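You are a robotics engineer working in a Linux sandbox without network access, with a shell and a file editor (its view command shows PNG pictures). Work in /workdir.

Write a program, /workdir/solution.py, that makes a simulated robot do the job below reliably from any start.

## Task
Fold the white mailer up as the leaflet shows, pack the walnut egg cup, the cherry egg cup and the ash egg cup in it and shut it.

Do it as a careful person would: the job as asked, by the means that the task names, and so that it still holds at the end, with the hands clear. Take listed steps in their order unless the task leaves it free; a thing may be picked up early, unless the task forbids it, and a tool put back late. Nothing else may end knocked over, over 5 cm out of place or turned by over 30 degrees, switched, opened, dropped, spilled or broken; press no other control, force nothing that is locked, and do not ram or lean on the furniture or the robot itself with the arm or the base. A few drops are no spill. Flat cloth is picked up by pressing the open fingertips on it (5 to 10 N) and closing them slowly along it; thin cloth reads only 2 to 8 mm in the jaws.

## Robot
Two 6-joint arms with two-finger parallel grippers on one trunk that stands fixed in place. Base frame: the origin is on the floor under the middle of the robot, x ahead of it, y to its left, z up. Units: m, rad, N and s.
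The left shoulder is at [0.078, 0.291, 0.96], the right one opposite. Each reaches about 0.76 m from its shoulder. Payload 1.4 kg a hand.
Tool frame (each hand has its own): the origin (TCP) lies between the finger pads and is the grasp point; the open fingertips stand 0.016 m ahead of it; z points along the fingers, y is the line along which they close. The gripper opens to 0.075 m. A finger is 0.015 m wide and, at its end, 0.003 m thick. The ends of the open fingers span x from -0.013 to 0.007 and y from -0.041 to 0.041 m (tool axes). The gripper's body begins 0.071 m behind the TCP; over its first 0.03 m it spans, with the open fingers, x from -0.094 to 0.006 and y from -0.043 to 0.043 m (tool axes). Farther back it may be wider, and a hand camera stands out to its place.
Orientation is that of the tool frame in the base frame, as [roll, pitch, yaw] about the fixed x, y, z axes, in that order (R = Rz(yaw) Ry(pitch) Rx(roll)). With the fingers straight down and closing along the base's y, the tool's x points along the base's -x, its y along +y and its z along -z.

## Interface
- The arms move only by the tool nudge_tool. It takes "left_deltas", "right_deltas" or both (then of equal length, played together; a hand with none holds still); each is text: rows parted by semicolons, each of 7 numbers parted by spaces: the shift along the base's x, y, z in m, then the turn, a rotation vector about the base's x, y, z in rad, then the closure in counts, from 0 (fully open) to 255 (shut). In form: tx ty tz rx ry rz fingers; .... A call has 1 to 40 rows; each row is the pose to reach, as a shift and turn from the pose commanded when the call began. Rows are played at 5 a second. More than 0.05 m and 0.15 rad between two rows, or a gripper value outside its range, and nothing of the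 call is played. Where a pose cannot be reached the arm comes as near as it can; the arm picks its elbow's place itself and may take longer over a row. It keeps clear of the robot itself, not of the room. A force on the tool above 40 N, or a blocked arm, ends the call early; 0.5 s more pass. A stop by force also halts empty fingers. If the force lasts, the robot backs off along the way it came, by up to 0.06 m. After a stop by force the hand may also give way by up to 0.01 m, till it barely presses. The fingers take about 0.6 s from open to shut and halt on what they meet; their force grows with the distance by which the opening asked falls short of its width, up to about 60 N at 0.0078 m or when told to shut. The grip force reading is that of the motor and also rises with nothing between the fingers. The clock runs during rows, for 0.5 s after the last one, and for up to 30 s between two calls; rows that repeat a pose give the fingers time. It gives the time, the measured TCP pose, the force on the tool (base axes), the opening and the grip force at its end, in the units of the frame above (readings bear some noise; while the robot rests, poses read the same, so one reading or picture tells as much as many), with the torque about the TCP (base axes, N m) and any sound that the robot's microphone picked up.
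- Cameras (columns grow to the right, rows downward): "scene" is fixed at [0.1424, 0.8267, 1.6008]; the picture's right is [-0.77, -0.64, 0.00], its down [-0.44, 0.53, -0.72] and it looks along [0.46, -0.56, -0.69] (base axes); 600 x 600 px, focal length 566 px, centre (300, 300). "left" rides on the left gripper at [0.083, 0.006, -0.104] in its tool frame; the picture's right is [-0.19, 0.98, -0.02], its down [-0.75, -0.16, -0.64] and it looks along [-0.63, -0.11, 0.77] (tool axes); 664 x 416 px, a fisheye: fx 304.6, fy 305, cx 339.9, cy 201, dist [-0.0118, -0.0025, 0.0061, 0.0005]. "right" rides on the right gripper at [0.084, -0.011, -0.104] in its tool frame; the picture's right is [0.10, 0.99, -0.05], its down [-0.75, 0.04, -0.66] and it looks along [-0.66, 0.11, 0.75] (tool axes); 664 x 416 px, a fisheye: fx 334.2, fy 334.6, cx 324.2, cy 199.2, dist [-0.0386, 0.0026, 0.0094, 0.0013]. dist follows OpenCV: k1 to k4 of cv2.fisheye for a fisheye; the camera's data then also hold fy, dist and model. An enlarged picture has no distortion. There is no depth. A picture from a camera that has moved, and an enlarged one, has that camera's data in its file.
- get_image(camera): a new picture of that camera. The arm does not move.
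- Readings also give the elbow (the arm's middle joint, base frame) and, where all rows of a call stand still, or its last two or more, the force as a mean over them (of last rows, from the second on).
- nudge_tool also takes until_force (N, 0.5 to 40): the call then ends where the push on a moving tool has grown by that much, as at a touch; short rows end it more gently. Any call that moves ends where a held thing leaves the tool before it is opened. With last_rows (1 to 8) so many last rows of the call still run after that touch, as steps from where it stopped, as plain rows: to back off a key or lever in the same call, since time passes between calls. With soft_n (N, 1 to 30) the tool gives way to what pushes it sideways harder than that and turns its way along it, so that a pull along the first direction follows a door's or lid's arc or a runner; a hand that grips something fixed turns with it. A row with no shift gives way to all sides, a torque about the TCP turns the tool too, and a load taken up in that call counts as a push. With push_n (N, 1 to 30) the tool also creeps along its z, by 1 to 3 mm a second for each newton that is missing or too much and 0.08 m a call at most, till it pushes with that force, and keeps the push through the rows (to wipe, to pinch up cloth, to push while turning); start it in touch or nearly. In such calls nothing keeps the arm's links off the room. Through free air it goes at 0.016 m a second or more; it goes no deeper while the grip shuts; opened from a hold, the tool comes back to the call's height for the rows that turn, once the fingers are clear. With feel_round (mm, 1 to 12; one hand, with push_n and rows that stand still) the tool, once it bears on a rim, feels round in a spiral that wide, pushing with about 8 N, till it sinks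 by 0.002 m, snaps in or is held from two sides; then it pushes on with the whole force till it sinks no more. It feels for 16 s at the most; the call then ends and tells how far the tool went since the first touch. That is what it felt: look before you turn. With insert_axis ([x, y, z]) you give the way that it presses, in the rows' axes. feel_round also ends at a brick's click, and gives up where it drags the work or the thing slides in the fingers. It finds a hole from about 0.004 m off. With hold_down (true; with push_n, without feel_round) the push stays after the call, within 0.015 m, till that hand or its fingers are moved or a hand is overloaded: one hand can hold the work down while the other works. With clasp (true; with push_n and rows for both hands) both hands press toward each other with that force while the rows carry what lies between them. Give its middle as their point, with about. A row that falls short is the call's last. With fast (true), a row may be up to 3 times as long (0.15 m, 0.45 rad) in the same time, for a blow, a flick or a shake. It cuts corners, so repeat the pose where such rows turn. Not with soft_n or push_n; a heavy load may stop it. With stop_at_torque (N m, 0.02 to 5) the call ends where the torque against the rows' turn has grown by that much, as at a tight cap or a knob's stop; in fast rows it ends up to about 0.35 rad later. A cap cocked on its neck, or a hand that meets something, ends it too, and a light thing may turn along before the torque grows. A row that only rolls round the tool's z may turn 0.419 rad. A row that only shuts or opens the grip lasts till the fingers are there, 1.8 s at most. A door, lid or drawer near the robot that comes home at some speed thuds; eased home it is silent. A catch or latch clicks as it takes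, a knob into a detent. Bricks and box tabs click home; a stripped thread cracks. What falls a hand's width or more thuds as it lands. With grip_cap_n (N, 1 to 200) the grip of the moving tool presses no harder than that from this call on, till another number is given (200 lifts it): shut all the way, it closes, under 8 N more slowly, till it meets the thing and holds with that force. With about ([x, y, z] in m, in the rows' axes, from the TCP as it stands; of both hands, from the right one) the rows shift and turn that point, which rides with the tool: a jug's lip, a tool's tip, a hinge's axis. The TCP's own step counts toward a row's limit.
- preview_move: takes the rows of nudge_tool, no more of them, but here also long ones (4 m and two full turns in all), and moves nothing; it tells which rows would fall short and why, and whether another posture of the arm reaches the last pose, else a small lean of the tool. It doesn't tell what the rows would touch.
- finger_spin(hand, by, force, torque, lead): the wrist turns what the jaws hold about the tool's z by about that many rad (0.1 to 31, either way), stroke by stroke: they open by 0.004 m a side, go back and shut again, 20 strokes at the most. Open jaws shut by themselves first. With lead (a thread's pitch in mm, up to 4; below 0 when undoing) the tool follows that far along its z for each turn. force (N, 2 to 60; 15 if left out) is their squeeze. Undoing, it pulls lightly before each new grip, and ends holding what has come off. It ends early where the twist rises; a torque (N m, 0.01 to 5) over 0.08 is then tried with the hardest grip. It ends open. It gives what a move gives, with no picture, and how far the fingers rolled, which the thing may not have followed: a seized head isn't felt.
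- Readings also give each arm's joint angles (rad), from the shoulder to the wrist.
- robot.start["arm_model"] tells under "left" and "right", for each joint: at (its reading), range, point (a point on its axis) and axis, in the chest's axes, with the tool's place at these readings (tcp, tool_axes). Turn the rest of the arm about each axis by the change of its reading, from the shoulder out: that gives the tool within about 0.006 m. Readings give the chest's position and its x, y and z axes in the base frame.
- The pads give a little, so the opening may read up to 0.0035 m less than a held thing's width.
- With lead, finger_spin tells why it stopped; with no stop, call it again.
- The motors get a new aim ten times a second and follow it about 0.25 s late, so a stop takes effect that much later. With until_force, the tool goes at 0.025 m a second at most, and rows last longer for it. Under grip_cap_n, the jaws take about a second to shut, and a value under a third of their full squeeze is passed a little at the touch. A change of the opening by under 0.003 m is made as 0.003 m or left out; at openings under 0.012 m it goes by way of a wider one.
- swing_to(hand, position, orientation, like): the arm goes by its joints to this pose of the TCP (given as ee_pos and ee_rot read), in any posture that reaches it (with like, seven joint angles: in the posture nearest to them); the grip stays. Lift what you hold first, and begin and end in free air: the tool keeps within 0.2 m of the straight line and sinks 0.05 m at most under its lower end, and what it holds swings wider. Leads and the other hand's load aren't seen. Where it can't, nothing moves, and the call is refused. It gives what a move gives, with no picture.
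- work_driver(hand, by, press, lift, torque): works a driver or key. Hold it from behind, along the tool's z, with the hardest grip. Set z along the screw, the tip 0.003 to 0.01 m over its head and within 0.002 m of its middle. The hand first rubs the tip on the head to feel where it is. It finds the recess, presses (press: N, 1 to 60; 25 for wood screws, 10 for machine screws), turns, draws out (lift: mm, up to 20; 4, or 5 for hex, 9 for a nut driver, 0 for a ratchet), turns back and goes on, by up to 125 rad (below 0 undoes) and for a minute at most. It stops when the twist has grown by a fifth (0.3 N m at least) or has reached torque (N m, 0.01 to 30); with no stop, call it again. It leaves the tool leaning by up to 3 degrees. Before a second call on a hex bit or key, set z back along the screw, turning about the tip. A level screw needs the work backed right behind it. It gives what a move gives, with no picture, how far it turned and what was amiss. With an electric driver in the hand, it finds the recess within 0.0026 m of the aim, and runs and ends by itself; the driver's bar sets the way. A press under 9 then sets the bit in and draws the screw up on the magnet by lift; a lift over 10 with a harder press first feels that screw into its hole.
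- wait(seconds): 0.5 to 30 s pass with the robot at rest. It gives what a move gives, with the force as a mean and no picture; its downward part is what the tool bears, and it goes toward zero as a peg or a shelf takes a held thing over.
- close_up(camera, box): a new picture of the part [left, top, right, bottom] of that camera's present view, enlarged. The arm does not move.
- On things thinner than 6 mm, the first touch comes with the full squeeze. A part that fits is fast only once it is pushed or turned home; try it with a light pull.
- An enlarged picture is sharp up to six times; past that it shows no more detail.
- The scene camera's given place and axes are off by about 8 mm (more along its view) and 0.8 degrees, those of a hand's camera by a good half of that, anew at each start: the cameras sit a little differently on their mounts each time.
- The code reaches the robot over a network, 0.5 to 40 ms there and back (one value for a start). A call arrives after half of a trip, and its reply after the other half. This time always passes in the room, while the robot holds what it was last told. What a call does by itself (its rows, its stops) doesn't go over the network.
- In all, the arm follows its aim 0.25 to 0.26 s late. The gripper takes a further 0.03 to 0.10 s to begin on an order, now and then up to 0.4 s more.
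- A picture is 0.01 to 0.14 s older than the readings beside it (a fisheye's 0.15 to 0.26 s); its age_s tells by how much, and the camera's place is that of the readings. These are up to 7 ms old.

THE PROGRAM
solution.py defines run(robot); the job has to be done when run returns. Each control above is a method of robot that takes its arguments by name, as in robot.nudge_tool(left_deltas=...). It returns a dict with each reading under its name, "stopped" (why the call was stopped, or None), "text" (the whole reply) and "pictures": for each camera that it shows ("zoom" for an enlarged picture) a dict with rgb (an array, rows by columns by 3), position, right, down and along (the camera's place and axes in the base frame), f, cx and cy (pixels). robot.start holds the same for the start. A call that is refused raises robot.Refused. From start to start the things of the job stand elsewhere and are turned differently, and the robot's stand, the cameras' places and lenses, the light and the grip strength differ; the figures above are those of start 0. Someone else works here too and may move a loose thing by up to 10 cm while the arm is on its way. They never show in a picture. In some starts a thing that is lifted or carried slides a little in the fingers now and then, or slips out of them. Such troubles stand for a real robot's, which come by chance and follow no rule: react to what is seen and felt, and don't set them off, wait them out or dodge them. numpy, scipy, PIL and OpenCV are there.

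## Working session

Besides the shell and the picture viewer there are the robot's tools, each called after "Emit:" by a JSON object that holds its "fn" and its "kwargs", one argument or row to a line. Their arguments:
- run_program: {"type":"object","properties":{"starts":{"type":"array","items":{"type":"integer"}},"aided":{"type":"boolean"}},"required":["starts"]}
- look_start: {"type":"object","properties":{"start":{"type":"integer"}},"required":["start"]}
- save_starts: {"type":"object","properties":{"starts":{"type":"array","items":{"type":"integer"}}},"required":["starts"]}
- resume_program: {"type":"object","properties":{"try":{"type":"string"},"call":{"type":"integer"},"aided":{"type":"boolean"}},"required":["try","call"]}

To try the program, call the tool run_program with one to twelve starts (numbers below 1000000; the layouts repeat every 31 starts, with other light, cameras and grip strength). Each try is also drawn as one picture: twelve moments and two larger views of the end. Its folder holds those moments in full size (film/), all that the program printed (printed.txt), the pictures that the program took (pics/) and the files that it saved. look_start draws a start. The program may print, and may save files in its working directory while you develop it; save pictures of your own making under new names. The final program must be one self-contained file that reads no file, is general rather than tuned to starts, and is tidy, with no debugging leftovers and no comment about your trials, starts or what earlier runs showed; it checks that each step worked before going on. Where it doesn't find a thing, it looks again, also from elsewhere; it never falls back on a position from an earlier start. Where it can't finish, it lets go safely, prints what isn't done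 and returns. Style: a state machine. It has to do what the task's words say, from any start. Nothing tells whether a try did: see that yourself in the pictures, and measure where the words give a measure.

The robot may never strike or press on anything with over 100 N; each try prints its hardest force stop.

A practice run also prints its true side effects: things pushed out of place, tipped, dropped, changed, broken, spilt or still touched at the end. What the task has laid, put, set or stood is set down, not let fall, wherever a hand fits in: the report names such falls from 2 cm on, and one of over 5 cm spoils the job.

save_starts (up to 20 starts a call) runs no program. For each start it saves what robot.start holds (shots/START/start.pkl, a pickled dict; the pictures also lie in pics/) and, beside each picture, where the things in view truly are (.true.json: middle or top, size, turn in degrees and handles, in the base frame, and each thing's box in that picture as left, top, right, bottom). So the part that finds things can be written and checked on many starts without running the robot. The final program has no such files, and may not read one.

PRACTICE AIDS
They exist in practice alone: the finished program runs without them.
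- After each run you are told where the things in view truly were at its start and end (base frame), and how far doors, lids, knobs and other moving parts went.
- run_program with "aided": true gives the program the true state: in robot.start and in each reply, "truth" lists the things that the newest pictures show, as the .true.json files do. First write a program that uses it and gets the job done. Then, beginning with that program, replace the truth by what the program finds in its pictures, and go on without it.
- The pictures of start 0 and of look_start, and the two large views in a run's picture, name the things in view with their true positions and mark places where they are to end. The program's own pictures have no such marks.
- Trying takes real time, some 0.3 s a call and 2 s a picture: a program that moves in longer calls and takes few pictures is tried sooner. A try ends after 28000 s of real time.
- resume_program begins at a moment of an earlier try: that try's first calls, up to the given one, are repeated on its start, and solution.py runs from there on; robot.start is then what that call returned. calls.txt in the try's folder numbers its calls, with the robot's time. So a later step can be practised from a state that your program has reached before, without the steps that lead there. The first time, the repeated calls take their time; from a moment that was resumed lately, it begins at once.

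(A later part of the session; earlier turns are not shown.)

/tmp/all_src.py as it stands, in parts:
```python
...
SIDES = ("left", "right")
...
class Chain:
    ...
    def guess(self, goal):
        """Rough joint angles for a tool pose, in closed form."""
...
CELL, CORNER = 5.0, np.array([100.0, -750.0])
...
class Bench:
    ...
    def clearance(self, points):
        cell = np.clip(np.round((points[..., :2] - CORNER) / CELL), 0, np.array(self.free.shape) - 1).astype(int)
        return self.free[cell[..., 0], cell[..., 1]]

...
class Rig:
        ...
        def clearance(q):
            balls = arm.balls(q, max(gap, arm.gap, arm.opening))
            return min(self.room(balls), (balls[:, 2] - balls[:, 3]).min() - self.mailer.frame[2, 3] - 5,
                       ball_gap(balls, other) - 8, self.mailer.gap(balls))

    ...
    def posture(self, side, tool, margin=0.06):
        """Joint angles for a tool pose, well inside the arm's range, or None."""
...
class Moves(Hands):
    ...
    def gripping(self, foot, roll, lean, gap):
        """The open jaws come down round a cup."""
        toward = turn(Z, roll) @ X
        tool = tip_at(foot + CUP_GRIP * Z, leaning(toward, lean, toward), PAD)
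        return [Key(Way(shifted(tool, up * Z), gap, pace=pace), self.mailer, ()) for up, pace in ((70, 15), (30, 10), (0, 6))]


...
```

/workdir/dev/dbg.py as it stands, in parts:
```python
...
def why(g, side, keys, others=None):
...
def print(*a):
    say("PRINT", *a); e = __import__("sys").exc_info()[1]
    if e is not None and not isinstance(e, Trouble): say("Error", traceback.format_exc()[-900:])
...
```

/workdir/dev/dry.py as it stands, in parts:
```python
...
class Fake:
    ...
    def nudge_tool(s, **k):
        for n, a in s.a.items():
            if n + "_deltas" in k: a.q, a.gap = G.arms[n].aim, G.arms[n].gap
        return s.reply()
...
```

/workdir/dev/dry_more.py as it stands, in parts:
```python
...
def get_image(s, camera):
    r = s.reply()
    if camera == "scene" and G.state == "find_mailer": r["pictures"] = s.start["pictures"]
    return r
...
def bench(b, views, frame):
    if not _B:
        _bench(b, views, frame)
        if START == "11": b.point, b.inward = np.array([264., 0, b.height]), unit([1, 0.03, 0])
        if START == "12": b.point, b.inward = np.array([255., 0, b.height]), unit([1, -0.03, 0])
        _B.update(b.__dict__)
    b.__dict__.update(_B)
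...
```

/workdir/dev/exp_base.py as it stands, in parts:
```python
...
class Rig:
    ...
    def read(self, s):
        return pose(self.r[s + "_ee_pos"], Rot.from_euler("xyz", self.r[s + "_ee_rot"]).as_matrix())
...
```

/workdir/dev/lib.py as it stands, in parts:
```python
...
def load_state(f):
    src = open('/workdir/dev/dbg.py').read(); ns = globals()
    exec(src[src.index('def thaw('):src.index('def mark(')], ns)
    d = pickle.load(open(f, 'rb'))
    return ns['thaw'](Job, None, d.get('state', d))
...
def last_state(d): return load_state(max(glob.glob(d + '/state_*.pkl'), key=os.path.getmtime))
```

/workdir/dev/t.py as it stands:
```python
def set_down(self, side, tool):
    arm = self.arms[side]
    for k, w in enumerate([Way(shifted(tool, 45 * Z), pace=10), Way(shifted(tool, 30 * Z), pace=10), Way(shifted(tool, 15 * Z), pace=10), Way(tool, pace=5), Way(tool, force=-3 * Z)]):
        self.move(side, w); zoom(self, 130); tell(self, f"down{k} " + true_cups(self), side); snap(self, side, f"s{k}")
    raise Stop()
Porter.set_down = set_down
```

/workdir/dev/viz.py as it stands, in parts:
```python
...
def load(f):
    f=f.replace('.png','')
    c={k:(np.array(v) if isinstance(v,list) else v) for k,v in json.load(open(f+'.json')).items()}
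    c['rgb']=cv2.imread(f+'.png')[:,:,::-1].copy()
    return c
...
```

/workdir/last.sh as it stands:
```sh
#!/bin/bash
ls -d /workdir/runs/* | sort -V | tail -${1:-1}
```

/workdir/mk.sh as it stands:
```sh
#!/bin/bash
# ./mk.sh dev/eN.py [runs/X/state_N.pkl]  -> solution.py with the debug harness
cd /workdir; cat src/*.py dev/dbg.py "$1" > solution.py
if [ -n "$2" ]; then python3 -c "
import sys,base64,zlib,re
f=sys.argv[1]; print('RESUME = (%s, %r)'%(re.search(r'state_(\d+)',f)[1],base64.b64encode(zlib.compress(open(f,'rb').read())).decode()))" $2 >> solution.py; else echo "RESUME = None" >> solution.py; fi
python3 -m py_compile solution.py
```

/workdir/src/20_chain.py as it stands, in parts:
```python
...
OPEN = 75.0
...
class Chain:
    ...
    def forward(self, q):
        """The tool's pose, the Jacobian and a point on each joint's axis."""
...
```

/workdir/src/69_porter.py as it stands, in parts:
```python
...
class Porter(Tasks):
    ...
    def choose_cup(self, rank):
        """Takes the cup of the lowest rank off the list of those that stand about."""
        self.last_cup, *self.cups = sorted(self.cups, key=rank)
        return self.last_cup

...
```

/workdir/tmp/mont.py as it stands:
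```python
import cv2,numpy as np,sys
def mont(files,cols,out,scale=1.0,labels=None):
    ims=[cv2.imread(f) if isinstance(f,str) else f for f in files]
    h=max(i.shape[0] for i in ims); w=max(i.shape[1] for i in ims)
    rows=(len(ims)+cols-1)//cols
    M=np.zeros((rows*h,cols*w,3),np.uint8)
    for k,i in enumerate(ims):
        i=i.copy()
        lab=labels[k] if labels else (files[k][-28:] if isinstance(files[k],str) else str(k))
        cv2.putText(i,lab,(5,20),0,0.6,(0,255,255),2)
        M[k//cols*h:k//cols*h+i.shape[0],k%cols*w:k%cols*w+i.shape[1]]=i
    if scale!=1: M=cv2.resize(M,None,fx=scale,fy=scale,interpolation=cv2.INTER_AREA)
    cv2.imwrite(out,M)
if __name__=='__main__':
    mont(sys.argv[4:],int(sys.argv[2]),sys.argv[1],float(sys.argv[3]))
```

```bash
cd /workdir; ls runs/086_start16 runs/086_start17/film | head -40; ls runs/086_start16/pics | tail -60 | tr '\n' ' '; grep -v "s nudge_tool$\|s get_image$\|s wait$\|s close_up$" runs/086_start16/calls.txt | head -20; ./mk.sh dev/full.py
```

```text
runs/086_start16:
calls.txt
film
film.png
pics
printed.txt
solution.py

runs/086_start17/film:
00_0s.png
01_16s.png
02_42s.png
03_75s.png
04_107s.png
05_135s.png
06_162s.png
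07_194s.png
08_238s.png
09_292s.png
10_350s.png
11_391s.png
432_left.json 432_left.png 433_right.json 433_right.png 441_right.json 441_right.png 447_right.json 447_right.png 449_right.json 449_right.png 454_right.json 454_right.png 462_right.json 462_right.png 464_right.json 464_right.png 466_right.json 466_right.png 473_right.json 473_right.png 478_right.json 478_right.png 480_right.json 480_right.png 483_right.json 483_right.png 494_right.json 494_right.png 498_right.json 498_right.png 501_right.json 501_right.png 510_right.json 510_right.png 514_right.json 514_right.png 518_right.json 518_right.png 523_zoom.json 523_zoom.png 528_right.json 528_right.png 530_right.json 530_right.png 532_right.json 532_right.png 539_right.json 539_right.png 543_right.json 543_right.png 545_right.json 545_right.png 547_right.json 547_right.png 550_right.json 550_right.png 557_left.json 557_left.png 569_left.json 569_left.png 262 813.8 s swing_to
271 832.3 s swing_to
306 934.0 s swing_to
315 951.9 s swing_to
475 1369.3 s swing_to
```

View /workdir/runs/086_start17/film.png

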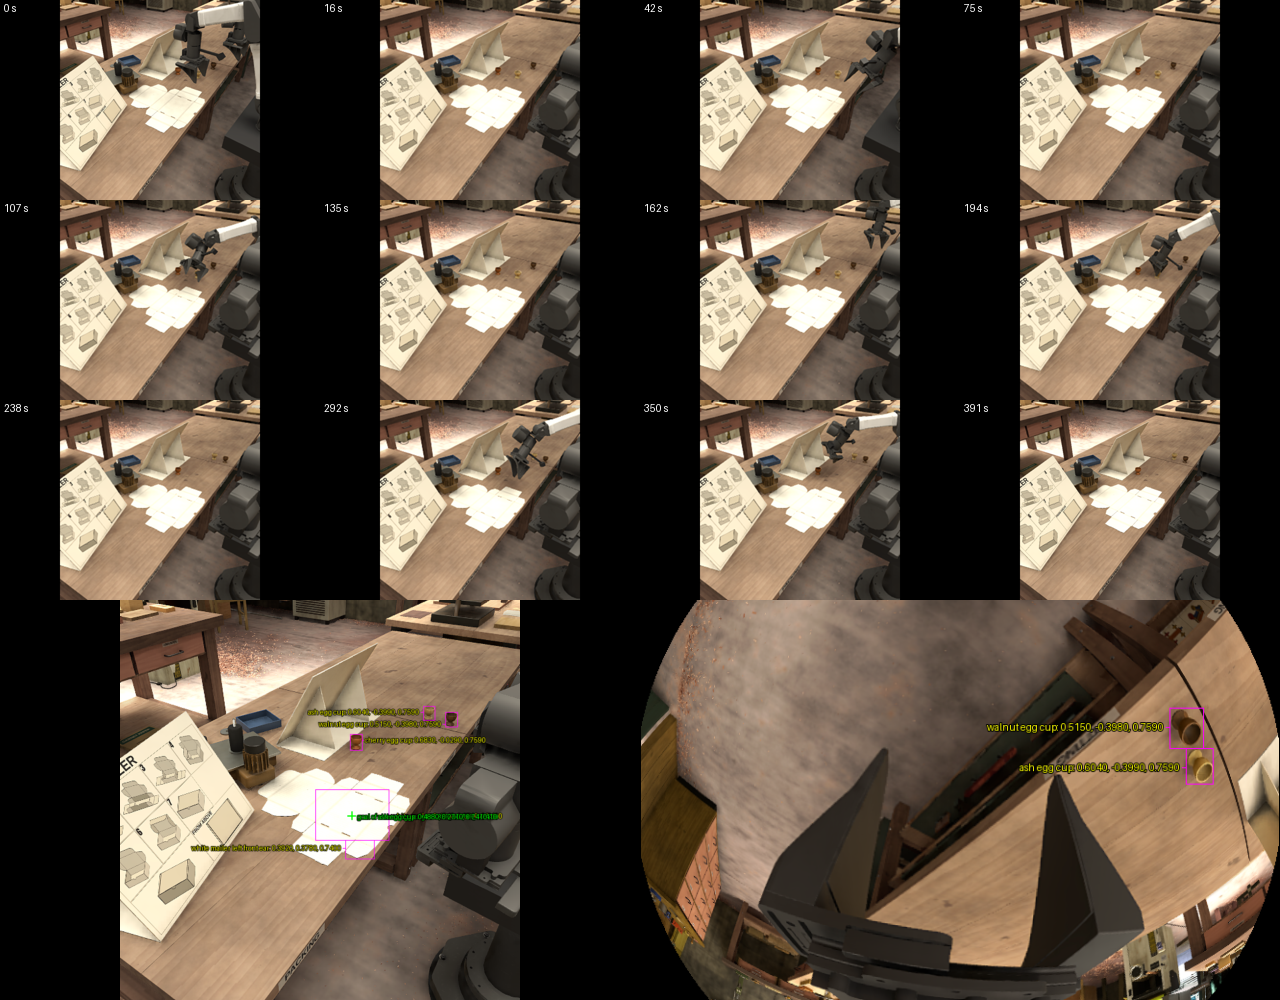

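```bash
cd /workdir && d=runs/086_start16/pics; python3 tmp/mont.py tmp/m.png 2 0.8 $d/510_right.png $d/514_right.png $d/518_right.png $d/532_right.png; sed -n '462,480p' runs/086_start16/calls.txt | tr '\n' ';'; python3 -c "
import json
for n in (514,518,532): j=json.load(open('$d/%d_right.json'%n)); print(j['position'],j['along'])"; cat dev/full.py > dev/t.py; echo 'STOP="clear_cups"' >> dev/t.py; ./mk.sh dev/t.py
```

```text
462 1340.6 s nudge_tool;463 1344.5 s nudge_tool;464 1344.6 s get_image;465 1352.6 s nudge_tool;466 1353.3 s nudge_tool;467 1354.0 s nudge_tool;468 1354.1 s get_image;469 1356.4 s nudge_tool;470 1357.2 s nudge_tool;471 1359.2 s nudge_tool;472 1361.5 s nudge_tool;473 1361.5 s close_up;474 1368.6 s nudge_tool;475 1369.3 s swing_to;476 1375.5 s nudge_tool;477 1375.5 s get_image;478 1381.4 s nudge_tool;479 1381.5 s get_image;480 1385.4 s nudge_tool;[0.2811, 0.0389, 0.8754] [0.9481, -0.1973, -0.2494]
[0.2479, -0.4378, 0.9662] [0.3534, -0.2565, -0.8996]
[0.2444, -0.4362, 0.9653] [0.3552, -0.2587, -0.8983]
```

View /workdir/tmp/m.png

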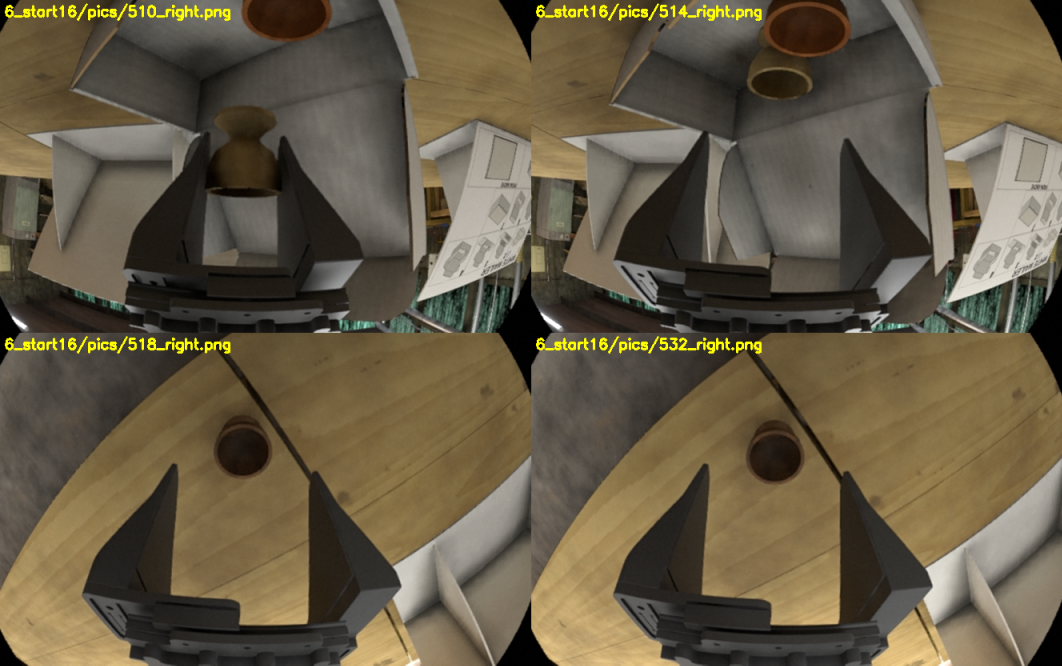

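Emit:
{"fn": "run_program", "kwargs": {
  "starts": [17],
  "aided": true
}}

```text
start 17: the program ran to its end; ended at 160 s after 39 calls; force stops 0; side effects: none; picture: runs/087_start17/film.png
truly, at the start (base frame, m): white mailer middle [0.484, 0.271, 0.74], turned -86.0 degrees; walnut egg cup middle [0.536, -0.248, 0.759], turned -163.0 degrees; white mailer inside top [0.488, 0.271, 0.741], turned -86.0 degrees; cherry egg cup middle [0.683, -0.029, 0.759], turned 13.0 degrees; ash egg cup middle [0.556, -0.069, 0.759], turned -41.0 degrees; white mailer front wall middle [0.399, 0.264, 0.74], turned to 0.0 degrees (shut 90.0, open 0.0); white mailer right front ear middle [0.409, 0.151, 0.74], turned to -0.0 degrees (shut 90.0, open 0.0); white mailer left front ear middle [0.392, 0.378, 0.74], turned to -0.0 degrees (shut 90.0, open 0.0); white mailer right outer wall middle [0.493, 0.153, 0.74], turned to 0.0 degrees (shut 90.0, open 0.0); white mailer left outer wall middle [0.475, 0.388, 0.74], turned to 0.0 degrees (shut 90.0, open 0.0); white mailer right wall top middle [0.495, 0.124, 0.74], turned to 0.0 degrees (shut 90.0, open 0.0); white mailer left wall top middle [0.473, 0.418, 0.74], turned to 0.0 degrees (shut 90.0, open 0.0); white mailer back wall middle [0.569, 0.277, 0.74], turned to -0.0 degrees (shut 90.0, open 0.0); white mailer right inner wall middle [0.498, 0.095, 0.74], turned to 0.0 degrees (shut 90.0, open 0.0); white mailer left inner wall middle [0.471, 0.446, 0.74], turned to 0.0 degrees (shut 90.0, open 0.0); white mailer right back ear middle [0.577, 0.163, 0.74], turned to 0.0 degrees (shut 90.0, open 0.0)
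truly, at the end (base frame, m): white mailer middle [0.484, 0.271, 0.74], turned -86.0 degrees; walnut egg cup middle [0.536, -0.248, 0.759], turned -163.0 degrees; white mailer inside top [0.488, 0.271, 0.741], turned -86.0 degrees; cherry egg cup middle [0.683, -0.029, 0.759], turned 13.0 degrees; ash egg cup middle [0.556, -0.069, 0.759], turned -41.0 degrees; white mailer right inner wall middle [0.498, 0.095, 0.74], turned to 0.0 degrees (shut 90.0, open 0.0); white mailer left front ear middle [0.392, 0.378, 0.74], turned to -0.0 degrees (shut 90.0, open 0.0); white mailer right wall top middle [0.495, 0.124, 0.74], turned to 0.0 degrees (shut 90.0, open 0.0)
truly, parts that move: white mailer front wall turns from 90 (shut) to 0 (open) degrees: 0 at the start, 0 to 0 on the way, 0 at the end; white mailer right front ear turns from 90 (shut) to 0 (open) degrees: -0 at the start, -0 to -0 on the way, -0 at the end; white mailer left front ear turns from 90 (shut) to 0 (open) degrees: -0 at the start, -0 to -0 on the way, -0 at the end; white mailer right outer wall turns from 90 (shut) to 0 (open) degrees: 0 at the start, 0 to 0 on the way, 0 at the end; white mailer left outer wall turns from 90 (shut) to 0 (open) degrees: 0 at the start, 0 to 0 on the way, 0 at the end; white mailer right wall top turns from 90 (shut) to 0 (open) degrees: 0 at the start, 0 to 0 on the way, 0 at the end; white mailer left wall top turns from 90 (shut) to 0 (open) degrees: 0 at the start, 0 to 0 on the way, 0 at the end; white mailer back wall turns from 90 (shut) to 0 (open) degrees: -0 at the start, -0 to -0 on the way, -0 at the end
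```

```bash
cd /workdir && cat > tmp/q2.py <<'EOF'
exec(open('dev/lib.py').read())
g=last_state('runs/087_start17')
print(g.cups,g.bench.point,g.bench.inward)
foot=g.choose_cup(lambda f:-f[0]); g.cups=[]
print('clear',g.bench.clearance(foot))
for side in SIDES:
  for lean in (12,24,36,48,60):
    for roll in range(120,241,30):
        w=why(g,side,g.gripping(foot,roll,lean,OPEN))
        if '!' not in w or roll==150: print(side,lean,roll,w)
im=np.where(g.bench.taken[...,None],(0,0,255),(200,200,200)).astype(np.uint8); c=((foot[:2]-CORNER)/CELL).astype(int); cv2.circle(im,(int(c[1]),int(c[0])),4,(255,0,0)); cv2.imwrite('tmp/m.png',cv2.resize(im[::-1,::-1],None,fx=2,fy=2))
g=load_state('runs/085_start106/state_415.pkl'); g.cups=[]
for lean in (24,36):
  for roll in (120,135,150):
    k=g.gripping(np.array([295,-485,744.]),roll,lean,OPEN); q=g.posture('right',k[-1].way.pose)
    print(lean,roll,why(g,'right',k),q, q is not None and np.linalg.svd(g.arms['right'].chain.forward(q)[1]*np.array([1,1,1,300,300,300])[:,None])[1][-1])
print(g.arms['right'].chain.limits.T)
EOF
python3 tmp/q2.py; sed -n 45,131p src/20_chain.py
```

```text
[array([673.95, -28.75, 739.79]), array([547.6 , -66.25, 739.79]), array([ 524.05, -251.25,  739.79])] [393.     0.   739.79] [0.99 0.11 0.  ]
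clear 46.09772228646443
left 12 150 j2:-21!, j2:-21!, j2:-21!
left 24 150 j2:-21!, j2:-21!, j2:-21!
left 36 150 j2:-21!, j2:-21!, j2:-21!
left 48 150 j2:-21!, j2:-21!, j2:-21!
left 60 150 plat 39, table 24, table -6
right 12 150 j2:-21!, j2:-21!, j2:-21!
right 24 150 j2:-21!, j2:-21!, j2:-21!
right 36 150 j2:-21!, j2:-21!, j2:-21!
right 48 150 j2:-21!, j2:-21!, j2:-21!
right 60 150 j2:-21!, j2:-21!, j2:-21!
right 60 180 plat 40, table 24, table -6
right 60 210 plat 43, table 24, table -6
right 60 240 plat 34, table 24, table -6
24 120 plat 47, plat 44, plat 44 [-0.64  0.34  2.42  0.04  1.73  0.42] 115.16992525038552
24 135 plat 22, plat 17, plat 17 [-0.66  0.33  2.44 -0.01  1.62  0.15] 116.24628934423322
24 150 plat 5, plat -4, plat -4 [-0.69  0.33  2.44 -0.01  1.5  -0.11] 116.22866110384801
36 120 plat 38, plat 38, plat 38 [-0.58  0.3   2.61 -0.3   1.83  0.43] 100.87768426904466
36 135 plat 8, plat 8, plat 8 [-0.64  0.28  2.64 -0.38  1.65  0.16] 100.23920349000478
36 150 plat -15, plat -15, plat -15 [-0.71  0.28  2.64 -0.38  1.46 -0.11] 100.15700181183809
[[-2.58 -1.54  0.03 -1.54  0.03 -2.06]
 [ 3.02  2.06  3.05  1.54  3.11  2.06]]
        chest = pose(np.array(start["chest position"]) * 1000, np.array(start["chest axes"]).T)
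        self.at = np.array(model["at"])[self.JOINTS]
        self.limits = np.array(model["range"])[self.JOINTS]
        self.points = apply(chest, np.array(model["point"])[self.JOINTS] * 1000)
        self.axes = unit(np.array(model["axis"])[self.JOINTS] @ chest[:3, :3].T)
        tool = Rotation.from_matrix(chest[:3, :3] @ np.array(model["tool_axes"]).T).as_matrix()
        self.tool = pose(apply(chest, np.array(model["tcp"]) * 1000), tool)

    def adjusted(self, errors):
        """This chain with its errors: rows of lasting and passing joint offsets, then a twist for each link."""
        chain = copy.deepcopy(self)
        chain.at = self.at - errors[0] - errors[1]
        bent = np.eye(4)
        for i in range(6):
            bent = bent @ twist(self.points[i], errors[2 + i])
            chain.points[i], chain.axes[i] = apply(bent, self.points[i]), bent[:3, :3] @ self.axes[i]
        chain.tool = bent @ twist(self.tool[:3, 3], errors[8]) @ self.tool
        return chain

    def sensitivity(self, q):
        """How each of those errors moves the tool."""
        tool, jacobian, points = self.forward(q)
        blocks, r = [jacobian, jacobian], np.eye(3)
        for i in range(6):
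            blocks.append(lever(r, points[i], tool[:3, 3]))
            r = r @ rotvec(self.axes[i] * (q[i] - self.at[i]))
        return np.hstack(blocks + [lever(r, tool[:3, 3], tool[:3, 3])])

    def forward(self, q):
        """The tool's pose, the Jacobian and a point on each joint's axis."""
        r, p = np.eye(3), np.zeros(3)
        points, lines = np.empty((6, 3)), np.empty((6, 3))
        for i in range(6):
            points[i], lines[i] = r @ self.points[i] + p, r @ self.axes[i]
            r = r @ rotvec(self.axes[i] * (q[i] - self.at[i]))
            p = points[i] - r @ self.points[i]
        tool = pose(p, r) @ self.tool
        arm = tool[:3, 3] - points
        swing = lines[:, [1, 2, 0]] * arm[:, [2, 0, 1]] - lines[:, [2, 0, 1]] * arm[:, [1, 2, 0]]
        return tool, np.vstack([swing.T, lines.T]), points

    def guess(self, goal):
        """Rough joint angles for a tool pose, in closed form."""
        wrist, fingers = apply(goal, WRIST) - self.points[0], goal[:3, 2]
        radial = unit(wrist * [1, 1, 0])
        across = np.cross(Z, radial)
        link = unit(fingers - (fingers @ across) * across)
        shoulder = self.points[1] - self.points[0]
        reach = wrist - 74 * link - np.hypot(*shoulder[:2]) * radial - shoulder[2] * Z
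        upper, lower, far = *np.linalg.norm(np.diff(self.points[1:4], axis=0), axis=1), np.linalg.norm(reach)
        lift = np.arctan2(reach @ radial, reach[2]) - np.arccos(min((upper ** 2 + far ** 2 - lower ** 2) / (2 * upper * far), 1))
        elbow = 0.24 + np.arccos(np.clip((far ** 2 - upper ** 2 - lower ** 2) / (2 * upper * lower), -1, 1))
        pitch = np.arctan2(link @ radial, link[2]) % (2 * np.pi) - lift - elbow
        under, sign = np.cross(across, link), np.sign(self.axes[0, 2])
        return np.array([sign * np.arctan2(radial[1], radial[0]), lift, elbow, pitch, np.arccos(sign * fingers @ across),
                         -sign * np.arctan2(goal[:3, 1] @ under, goal[:3, 0] @ under)])

    def inverse(self, goal, q, margin=0.0):
        """Joint angles near q for a tool pose, and by how much they miss it."""
        weight = np.array([1, 1, 1, 200, 200, 200])
        for _ in range(30):
            tool, jacobian, _ = self.forward(q)
            error = difference(goal, tool) * weight
            if error @ error < 0.003:
                break
            jacobian = jacobian * weight[:, None]
            step = np.linalg.solve(jacobian.T @ jacobian + 50 * np.eye(6), jacobian.T @ error)
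            step *= min(1, 0.4 / np.abs(step).max())
            before, q = q, np.clip(q + step, self.limits[:, 0] + margin, self.limits[:, 1] - margin)
            if np.abs(q - before).max() < 1e-5:
                break
        return q, float(np.sqrt(error @ error))

    def balls(self, q, gap):
        """Balls that cover the hand and the arm."""
        tool, jacobian, p = self.forward(q)
        hand = hand_balls(gap)
        hand[:, :3] = apply(tool, hand[:, :3])
        wrist = apply(tool, WRIST)
        out = unit(p[4] - wrist)
        bend = p[2] + 60 * rotvec(-1.33 * jacobian[3:, 2]) @ unit(p[3] - p[2])
        rest = [[*(p[1] + s * (p[2] - p[1])), 42] for s in np.linspace(0.2, 1, 6)]
        rest += [[*(bend + s * (p[3] - bend)), 37] for s in np.linspace(0, 0.86, 7)]
        rest += [[*p[3], 43], [*(wrist + 66 * out), 41], [*((wrist + p[3]) / 2 + 45 * out), 36]]
        return np.vstack([hand, rest])
```

View /workdir/tmp/m.png

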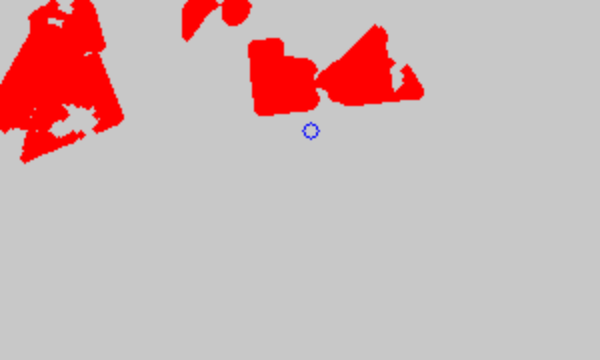

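```bash
cd /workdir; grep -n "SHOULDERS\|PLATFORM" src/*.py | cut -c1-170; cat > tmp/q2.py <<'EOF'
exec(open('dev/lib.py').read())
g=last_state('runs/087_start17')
foot=g.choose_cup(lambda f:-f[0]); g.cups=[]
for dx in (0,10,20):
  for lean in (44,48,52,55):
    k=g.gripping(foot+dx*X,204,lean,OPEN); print(dx,lean,why(g,'right',k), g.arms['right'].nominal.guess(k[-1].way.pose)[2].round(2))
EOF
python3 tmp/q2.py; cat dry.sh; ls runs/086_start16/film
```

```text
src/20_chain.py:6:PLATFORM = 165, 900
src/20_chain.py:7:SHOULDERS = np.array([[85, s * 291, z, 55] for s in (-1, 1) for z in (920, 980)])
src/40_view.py:23:        balls = np.vstack([balls, SHOULDERS])
src/40_view.py:60:        if self.camera[2, 3] > PLATFORM[1]:
src/40_view.py:61:            share = np.maximum(PLATFORM[1] - points[..., 2], 0) / np.maximum(-sight[..., 2], 1)
src/40_view.py:62:            inside &= (points[..., 0] - share * sight[..., 0] > PLATFORM[0]) | (points[..., 1] - share * sight[..., 1] > 550)
src/50_rig.py:300:        return (np.linalg.norm(np.maximum(balls[:, [0, 2]] - PLATFORM, 0), axis=1) - balls[:, 3]).min()
0 44 j2:-21!, j2:-10!, j2:-6! 0.49
0 48 j2:5!, plat 33, table 26 0.76
0 52 plat 39, plat 36, table 15 0.93
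0 55 plat 41, table 37, table 7 1.03
10 44 j2:-21!, j2:-21!, j2:-21! 0.24
10 48 j2:-7!, j2:-1!, j2:0! 0.6
10 52 plat 36, plat 33, table 15 0.82
10 55 plat 39, plat 36, table 7 0.93
20 44 j2:-21!, j2:-21!, j2:-21! 0.24
20 48 j2:-21!, j2:-21!, j2:-21! 0.24
20 52 j2:0!, j2:4!, j2:4! 0.67
20 55 plat 36, things 30, table 7 0.81
#!/bin/bash
# ./dry.sh START [lines]
cd /workdir; OMP_NUM_THREADS=1 python3 dev/dry.py $1 1 >/dev/null; grep -v " look \|   cups\|^--" /tmp/dry$1/out.txt | cut -c1-150 | tail -${2:-40}
00_0s.png
01_47s.png
02_105s.png
03_134s.png
04_204s.png
05_308s.png
06_468s.png
07_669s.png
08_942s.png
09_1107s.png
10_1295s.png
11_1515s.png
```

Emit:
{"fn": "save_starts", "kwargs": {
  "starts": [16,17,18,19,20,21,22,23]
}}

```text
shots/16: start.pkl, pics/000_scene.true.json, pics/000_right.true.json, pics/000_left.true.json
shots/17: start.pkl, pics/000_scene.true.json, pics/000_right.true.json, pics/000_left.true.json
shots/18: start.pkl, pics/000_scene.true.json, pics/000_right.true.json, pics/000_left.true.json
shots/19: start.pkl, pics/000_scene.true.json, pics/000_right.true.json, pics/000_left.true.json
shots/20: start.pkl, pics/000_scene.true.json, pics/000_right.true.json, pics/000_left.true.json
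shots/21: start.pkl, pics/000_scene.true.json, pics/000_right.true.json, pics/000_left.true.json
shots/22: start.pkl, pics/000_scene.true.json, pics/000_right.true.json, pics/000_left.true.json
shots/23: start.pkl, pics/000_scene.true.json, pics/000_right.true.json, pics/000_left.true.json
```

```bash
cd /workdir && cat > solution.py <<'EOF'
import numpy as np, cv2
def run(robot):
    print(robot.start["text"][:330].replace("\n"," | "))
    r=robot.start
    for k in range(7):
        print(r["right_ee_pos"], r["right_ee_rot"], r["right_contact_force"], r["right_joint angles"] if k==0 else "", r.get("stopped"))
        r=robot.nudge_tool(right_deltas="0 0 -0.004 0 0 0 0;0 0 -0.008 0 0 0 0", until_force=15)
        if r["stopped"] or r["right_ee_pos"][2]<0.772: break
    print(r["right_ee_pos"], r["right_contact_force"], r["right_ft_torque"], r.get("stopped"))
    cv2.imwrite("a.jpg", np.asarray(robot.get_image(camera="right")["pictures"]["right"]["rgb"])[:,:,::-1])
    cv2.imwrite("b.jpg", np.asarray(robot.close_up(camera="scene",box=[420,60,600,240])["pictures"]["zoom"]["rgb"])[:,:,::-1])
EOF
```

```text
(no output)
```

Emit:
{"fn": "resume_program", "kwargs": {
  "try": "086_start16",
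  "call": 471
}}

```text
start 16: the program ran to its end; ended at 1361 s after 4 calls; force stops 1, the hardest at 49 N; side effects: the hand isn't clear of order cup0; picture: runs/089_start16/film.png
truly, at the start (base frame, m): white mailer middle [0.415, 0.058, 0.744], turned -68.0 degrees; walnut egg cup middle [0.277, -0.101, 0.764], turned 46.0 degrees; white mailer inside top [0.419, 0.06, 0.745], turned -68.0 degrees; cherry egg cup middle [0.404, -0.319, 0.764], turned 27.0 degrees; ash egg cup middle [0.322, -0.156, 0.764], turned -143.0 degrees; white mailer front wall middle [0.336, 0.027, 0.744], turned to 0.0 degrees (shut 90.0, open 0.0); white mailer left front ear middle [0.295, 0.134, 0.744], turned to -0.0 degrees (shut 90.0, open 0.0); white mailer left outer wall middle [0.372, 0.168, 0.744], turned to 0.0 degrees (shut 90.0, open 0.0); white mailer left wall top middle [0.361, 0.195, 0.744], turned to 0.0 degrees (shut 90.0, open 0.0); white mailer left inner wall middle [0.351, 0.222, 0.744], turned to 0.0 degrees (shut 90.0, open 0.0); white mailer right front ear middle [0.379, -0.079, 0.744], turned to -0.0 degrees (shut 90.0, open 0.0); white mailer back wall middle [0.495, 0.09, 0.744], turned to -0.0 degrees (shut 90.0, open 0.0); white mailer left back ear middle [0.451, 0.195, 0.744], turned to 0.0 degrees (shut 90.0, open 0.0); white mailer right outer wall middle [0.459, -0.052, 0.744], turned to 0.0 degrees (shut 90.0, open 0.0); white mailer right wall top middle [0.469, -0.079, 0.744], turned to 0.0 degrees (shut 90.0, open 0.0); white mailer right back ear middle [0.535, -0.017, 0.744], turned to 0.0 degrees (shut 90.0, open 0.0)
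truly, at the end (base frame, m): white mailer middle [0.389, -0.001, 0.744], turned -60.0 degrees; walnut egg cup middle [0.284, -0.484, 0.764], turned 61.0 degrees; white mailer inside top [0.392, 0.001, 0.745], turned -60.0 degrees; cherry egg cup middle [0.363, 0.035, 0.766], turned 105.0 degrees; ash egg cup middle [0.411, 0.011, 0.766], turned -125.0 degrees; white mailer right front ear middle [0.405, -0.094, 0.769], turned to 89.5 degrees (shut 90.0, open 0.0); white mailer right outer wall middle [0.435, -0.08, 0.771], turned to 89.5 degrees (shut 90.0, open 0.0); white mailer right wall top middle [0.433, -0.078, 0.798], turned to 88.6 degrees (shut 90.0, open 0.0); white mailer right inner wall middle [0.432, -0.075, 0.772], turned to 90.6 degrees (shut 90.0, open 0.0); sander leaflet middle [0.654, -0.266, 0.876], turned 84.0 degrees
truly, parts that move: white mailer front wall turns from 90 (shut) to 0 (open) degrees: 0 at the start, 0 to 161.2 on the way, 90.1 at the end; white mailer left front ear turns from 90 (shut) to 0 (open) degrees: -0 at the start, -72.6 to 148.5 on the way, 89.5 at the end; white mailer left outer wall turns from 90 (shut) to 0 (open) degrees: 0 at the start, 0 to 90.5 on the way, 89.5 at the end; white mailer left wall top turns from 90 (shut) to 0 (open) degrees: 0 at the start, 0 to 103.3 on the way, 86.9 at the end; white mailer left inner wall turns from 90 (shut) to 0 (open) degrees: 0 at the start, 0 to 99.1 on the way, 92.4 at the end; white mailer right front ear turns from 90 (shut) to 0 (open) degrees: -0 at the start, -72.6 to 151.4 on the way, 89.5 at the end; white mailer back wall turns from 90 (shut) to 0 (open) degrees: -0 at the start, -0.4 to 91.8 on the way, 89.4 at the end; white mailer left back ear turns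 from 90 (shut) to 0 (open) degrees: 0 at the start, -9.9 to 152.3 on the way, 89.5 at the end
t: 1359.2 | left_ee_pos: [0.082, 0.5501, 0.9986] | left_ee_rot: [-3.137, 0.011, -1.662] | left_contact_force: [0.1, 0.0, 0.1] | left_ft_torque: [0.0, 0.01, -0.02] | left_opening: 0.0353 | left_grasp_force: 0.1 | left_joint angles: [-1.485, 0.079, 0.0, 1.669, 1.384, 1.566, -0.005] | left_elbow: [0.0628, 0.3411, 1.223] | right_ee_pos: [0.2783, -0.4
[0.2783, -0.4723, 0.7995] [-3.091, 0.511, 2.358] [1.8, -0.6, 1.9] [-0.613, 0.07, 0.0, 2.608, -0.035, 1.703, 0.15] stopped in row 8 (right hand): the force on the tool passed its limit at 49 N (the readings are from after the stop) (hand on the robot's body); the commanded pose is now the measured one
[0.2785, -0.4723, 0.7995] [-3.094, 0.511, 2.358] [1.8, 1.2, 14.8]  None
[0.2769, -0.4705, 0.7975] [1.3, 0.9, 1.5] [0.12, 0.23, -0.1] stopped in row 2 (right hand): the force on the tool changed by as much as was asked (hand on the robot's body); the commanded pose now lies on the row's line, as far along as the tool got
```

```bash
cd /workdir && d=$(./last.sh); python3 tmp/mont.py tmp/m.png 2 0.8 $d/a.jpg $d/b.jpg
```

```text
(no output)
```

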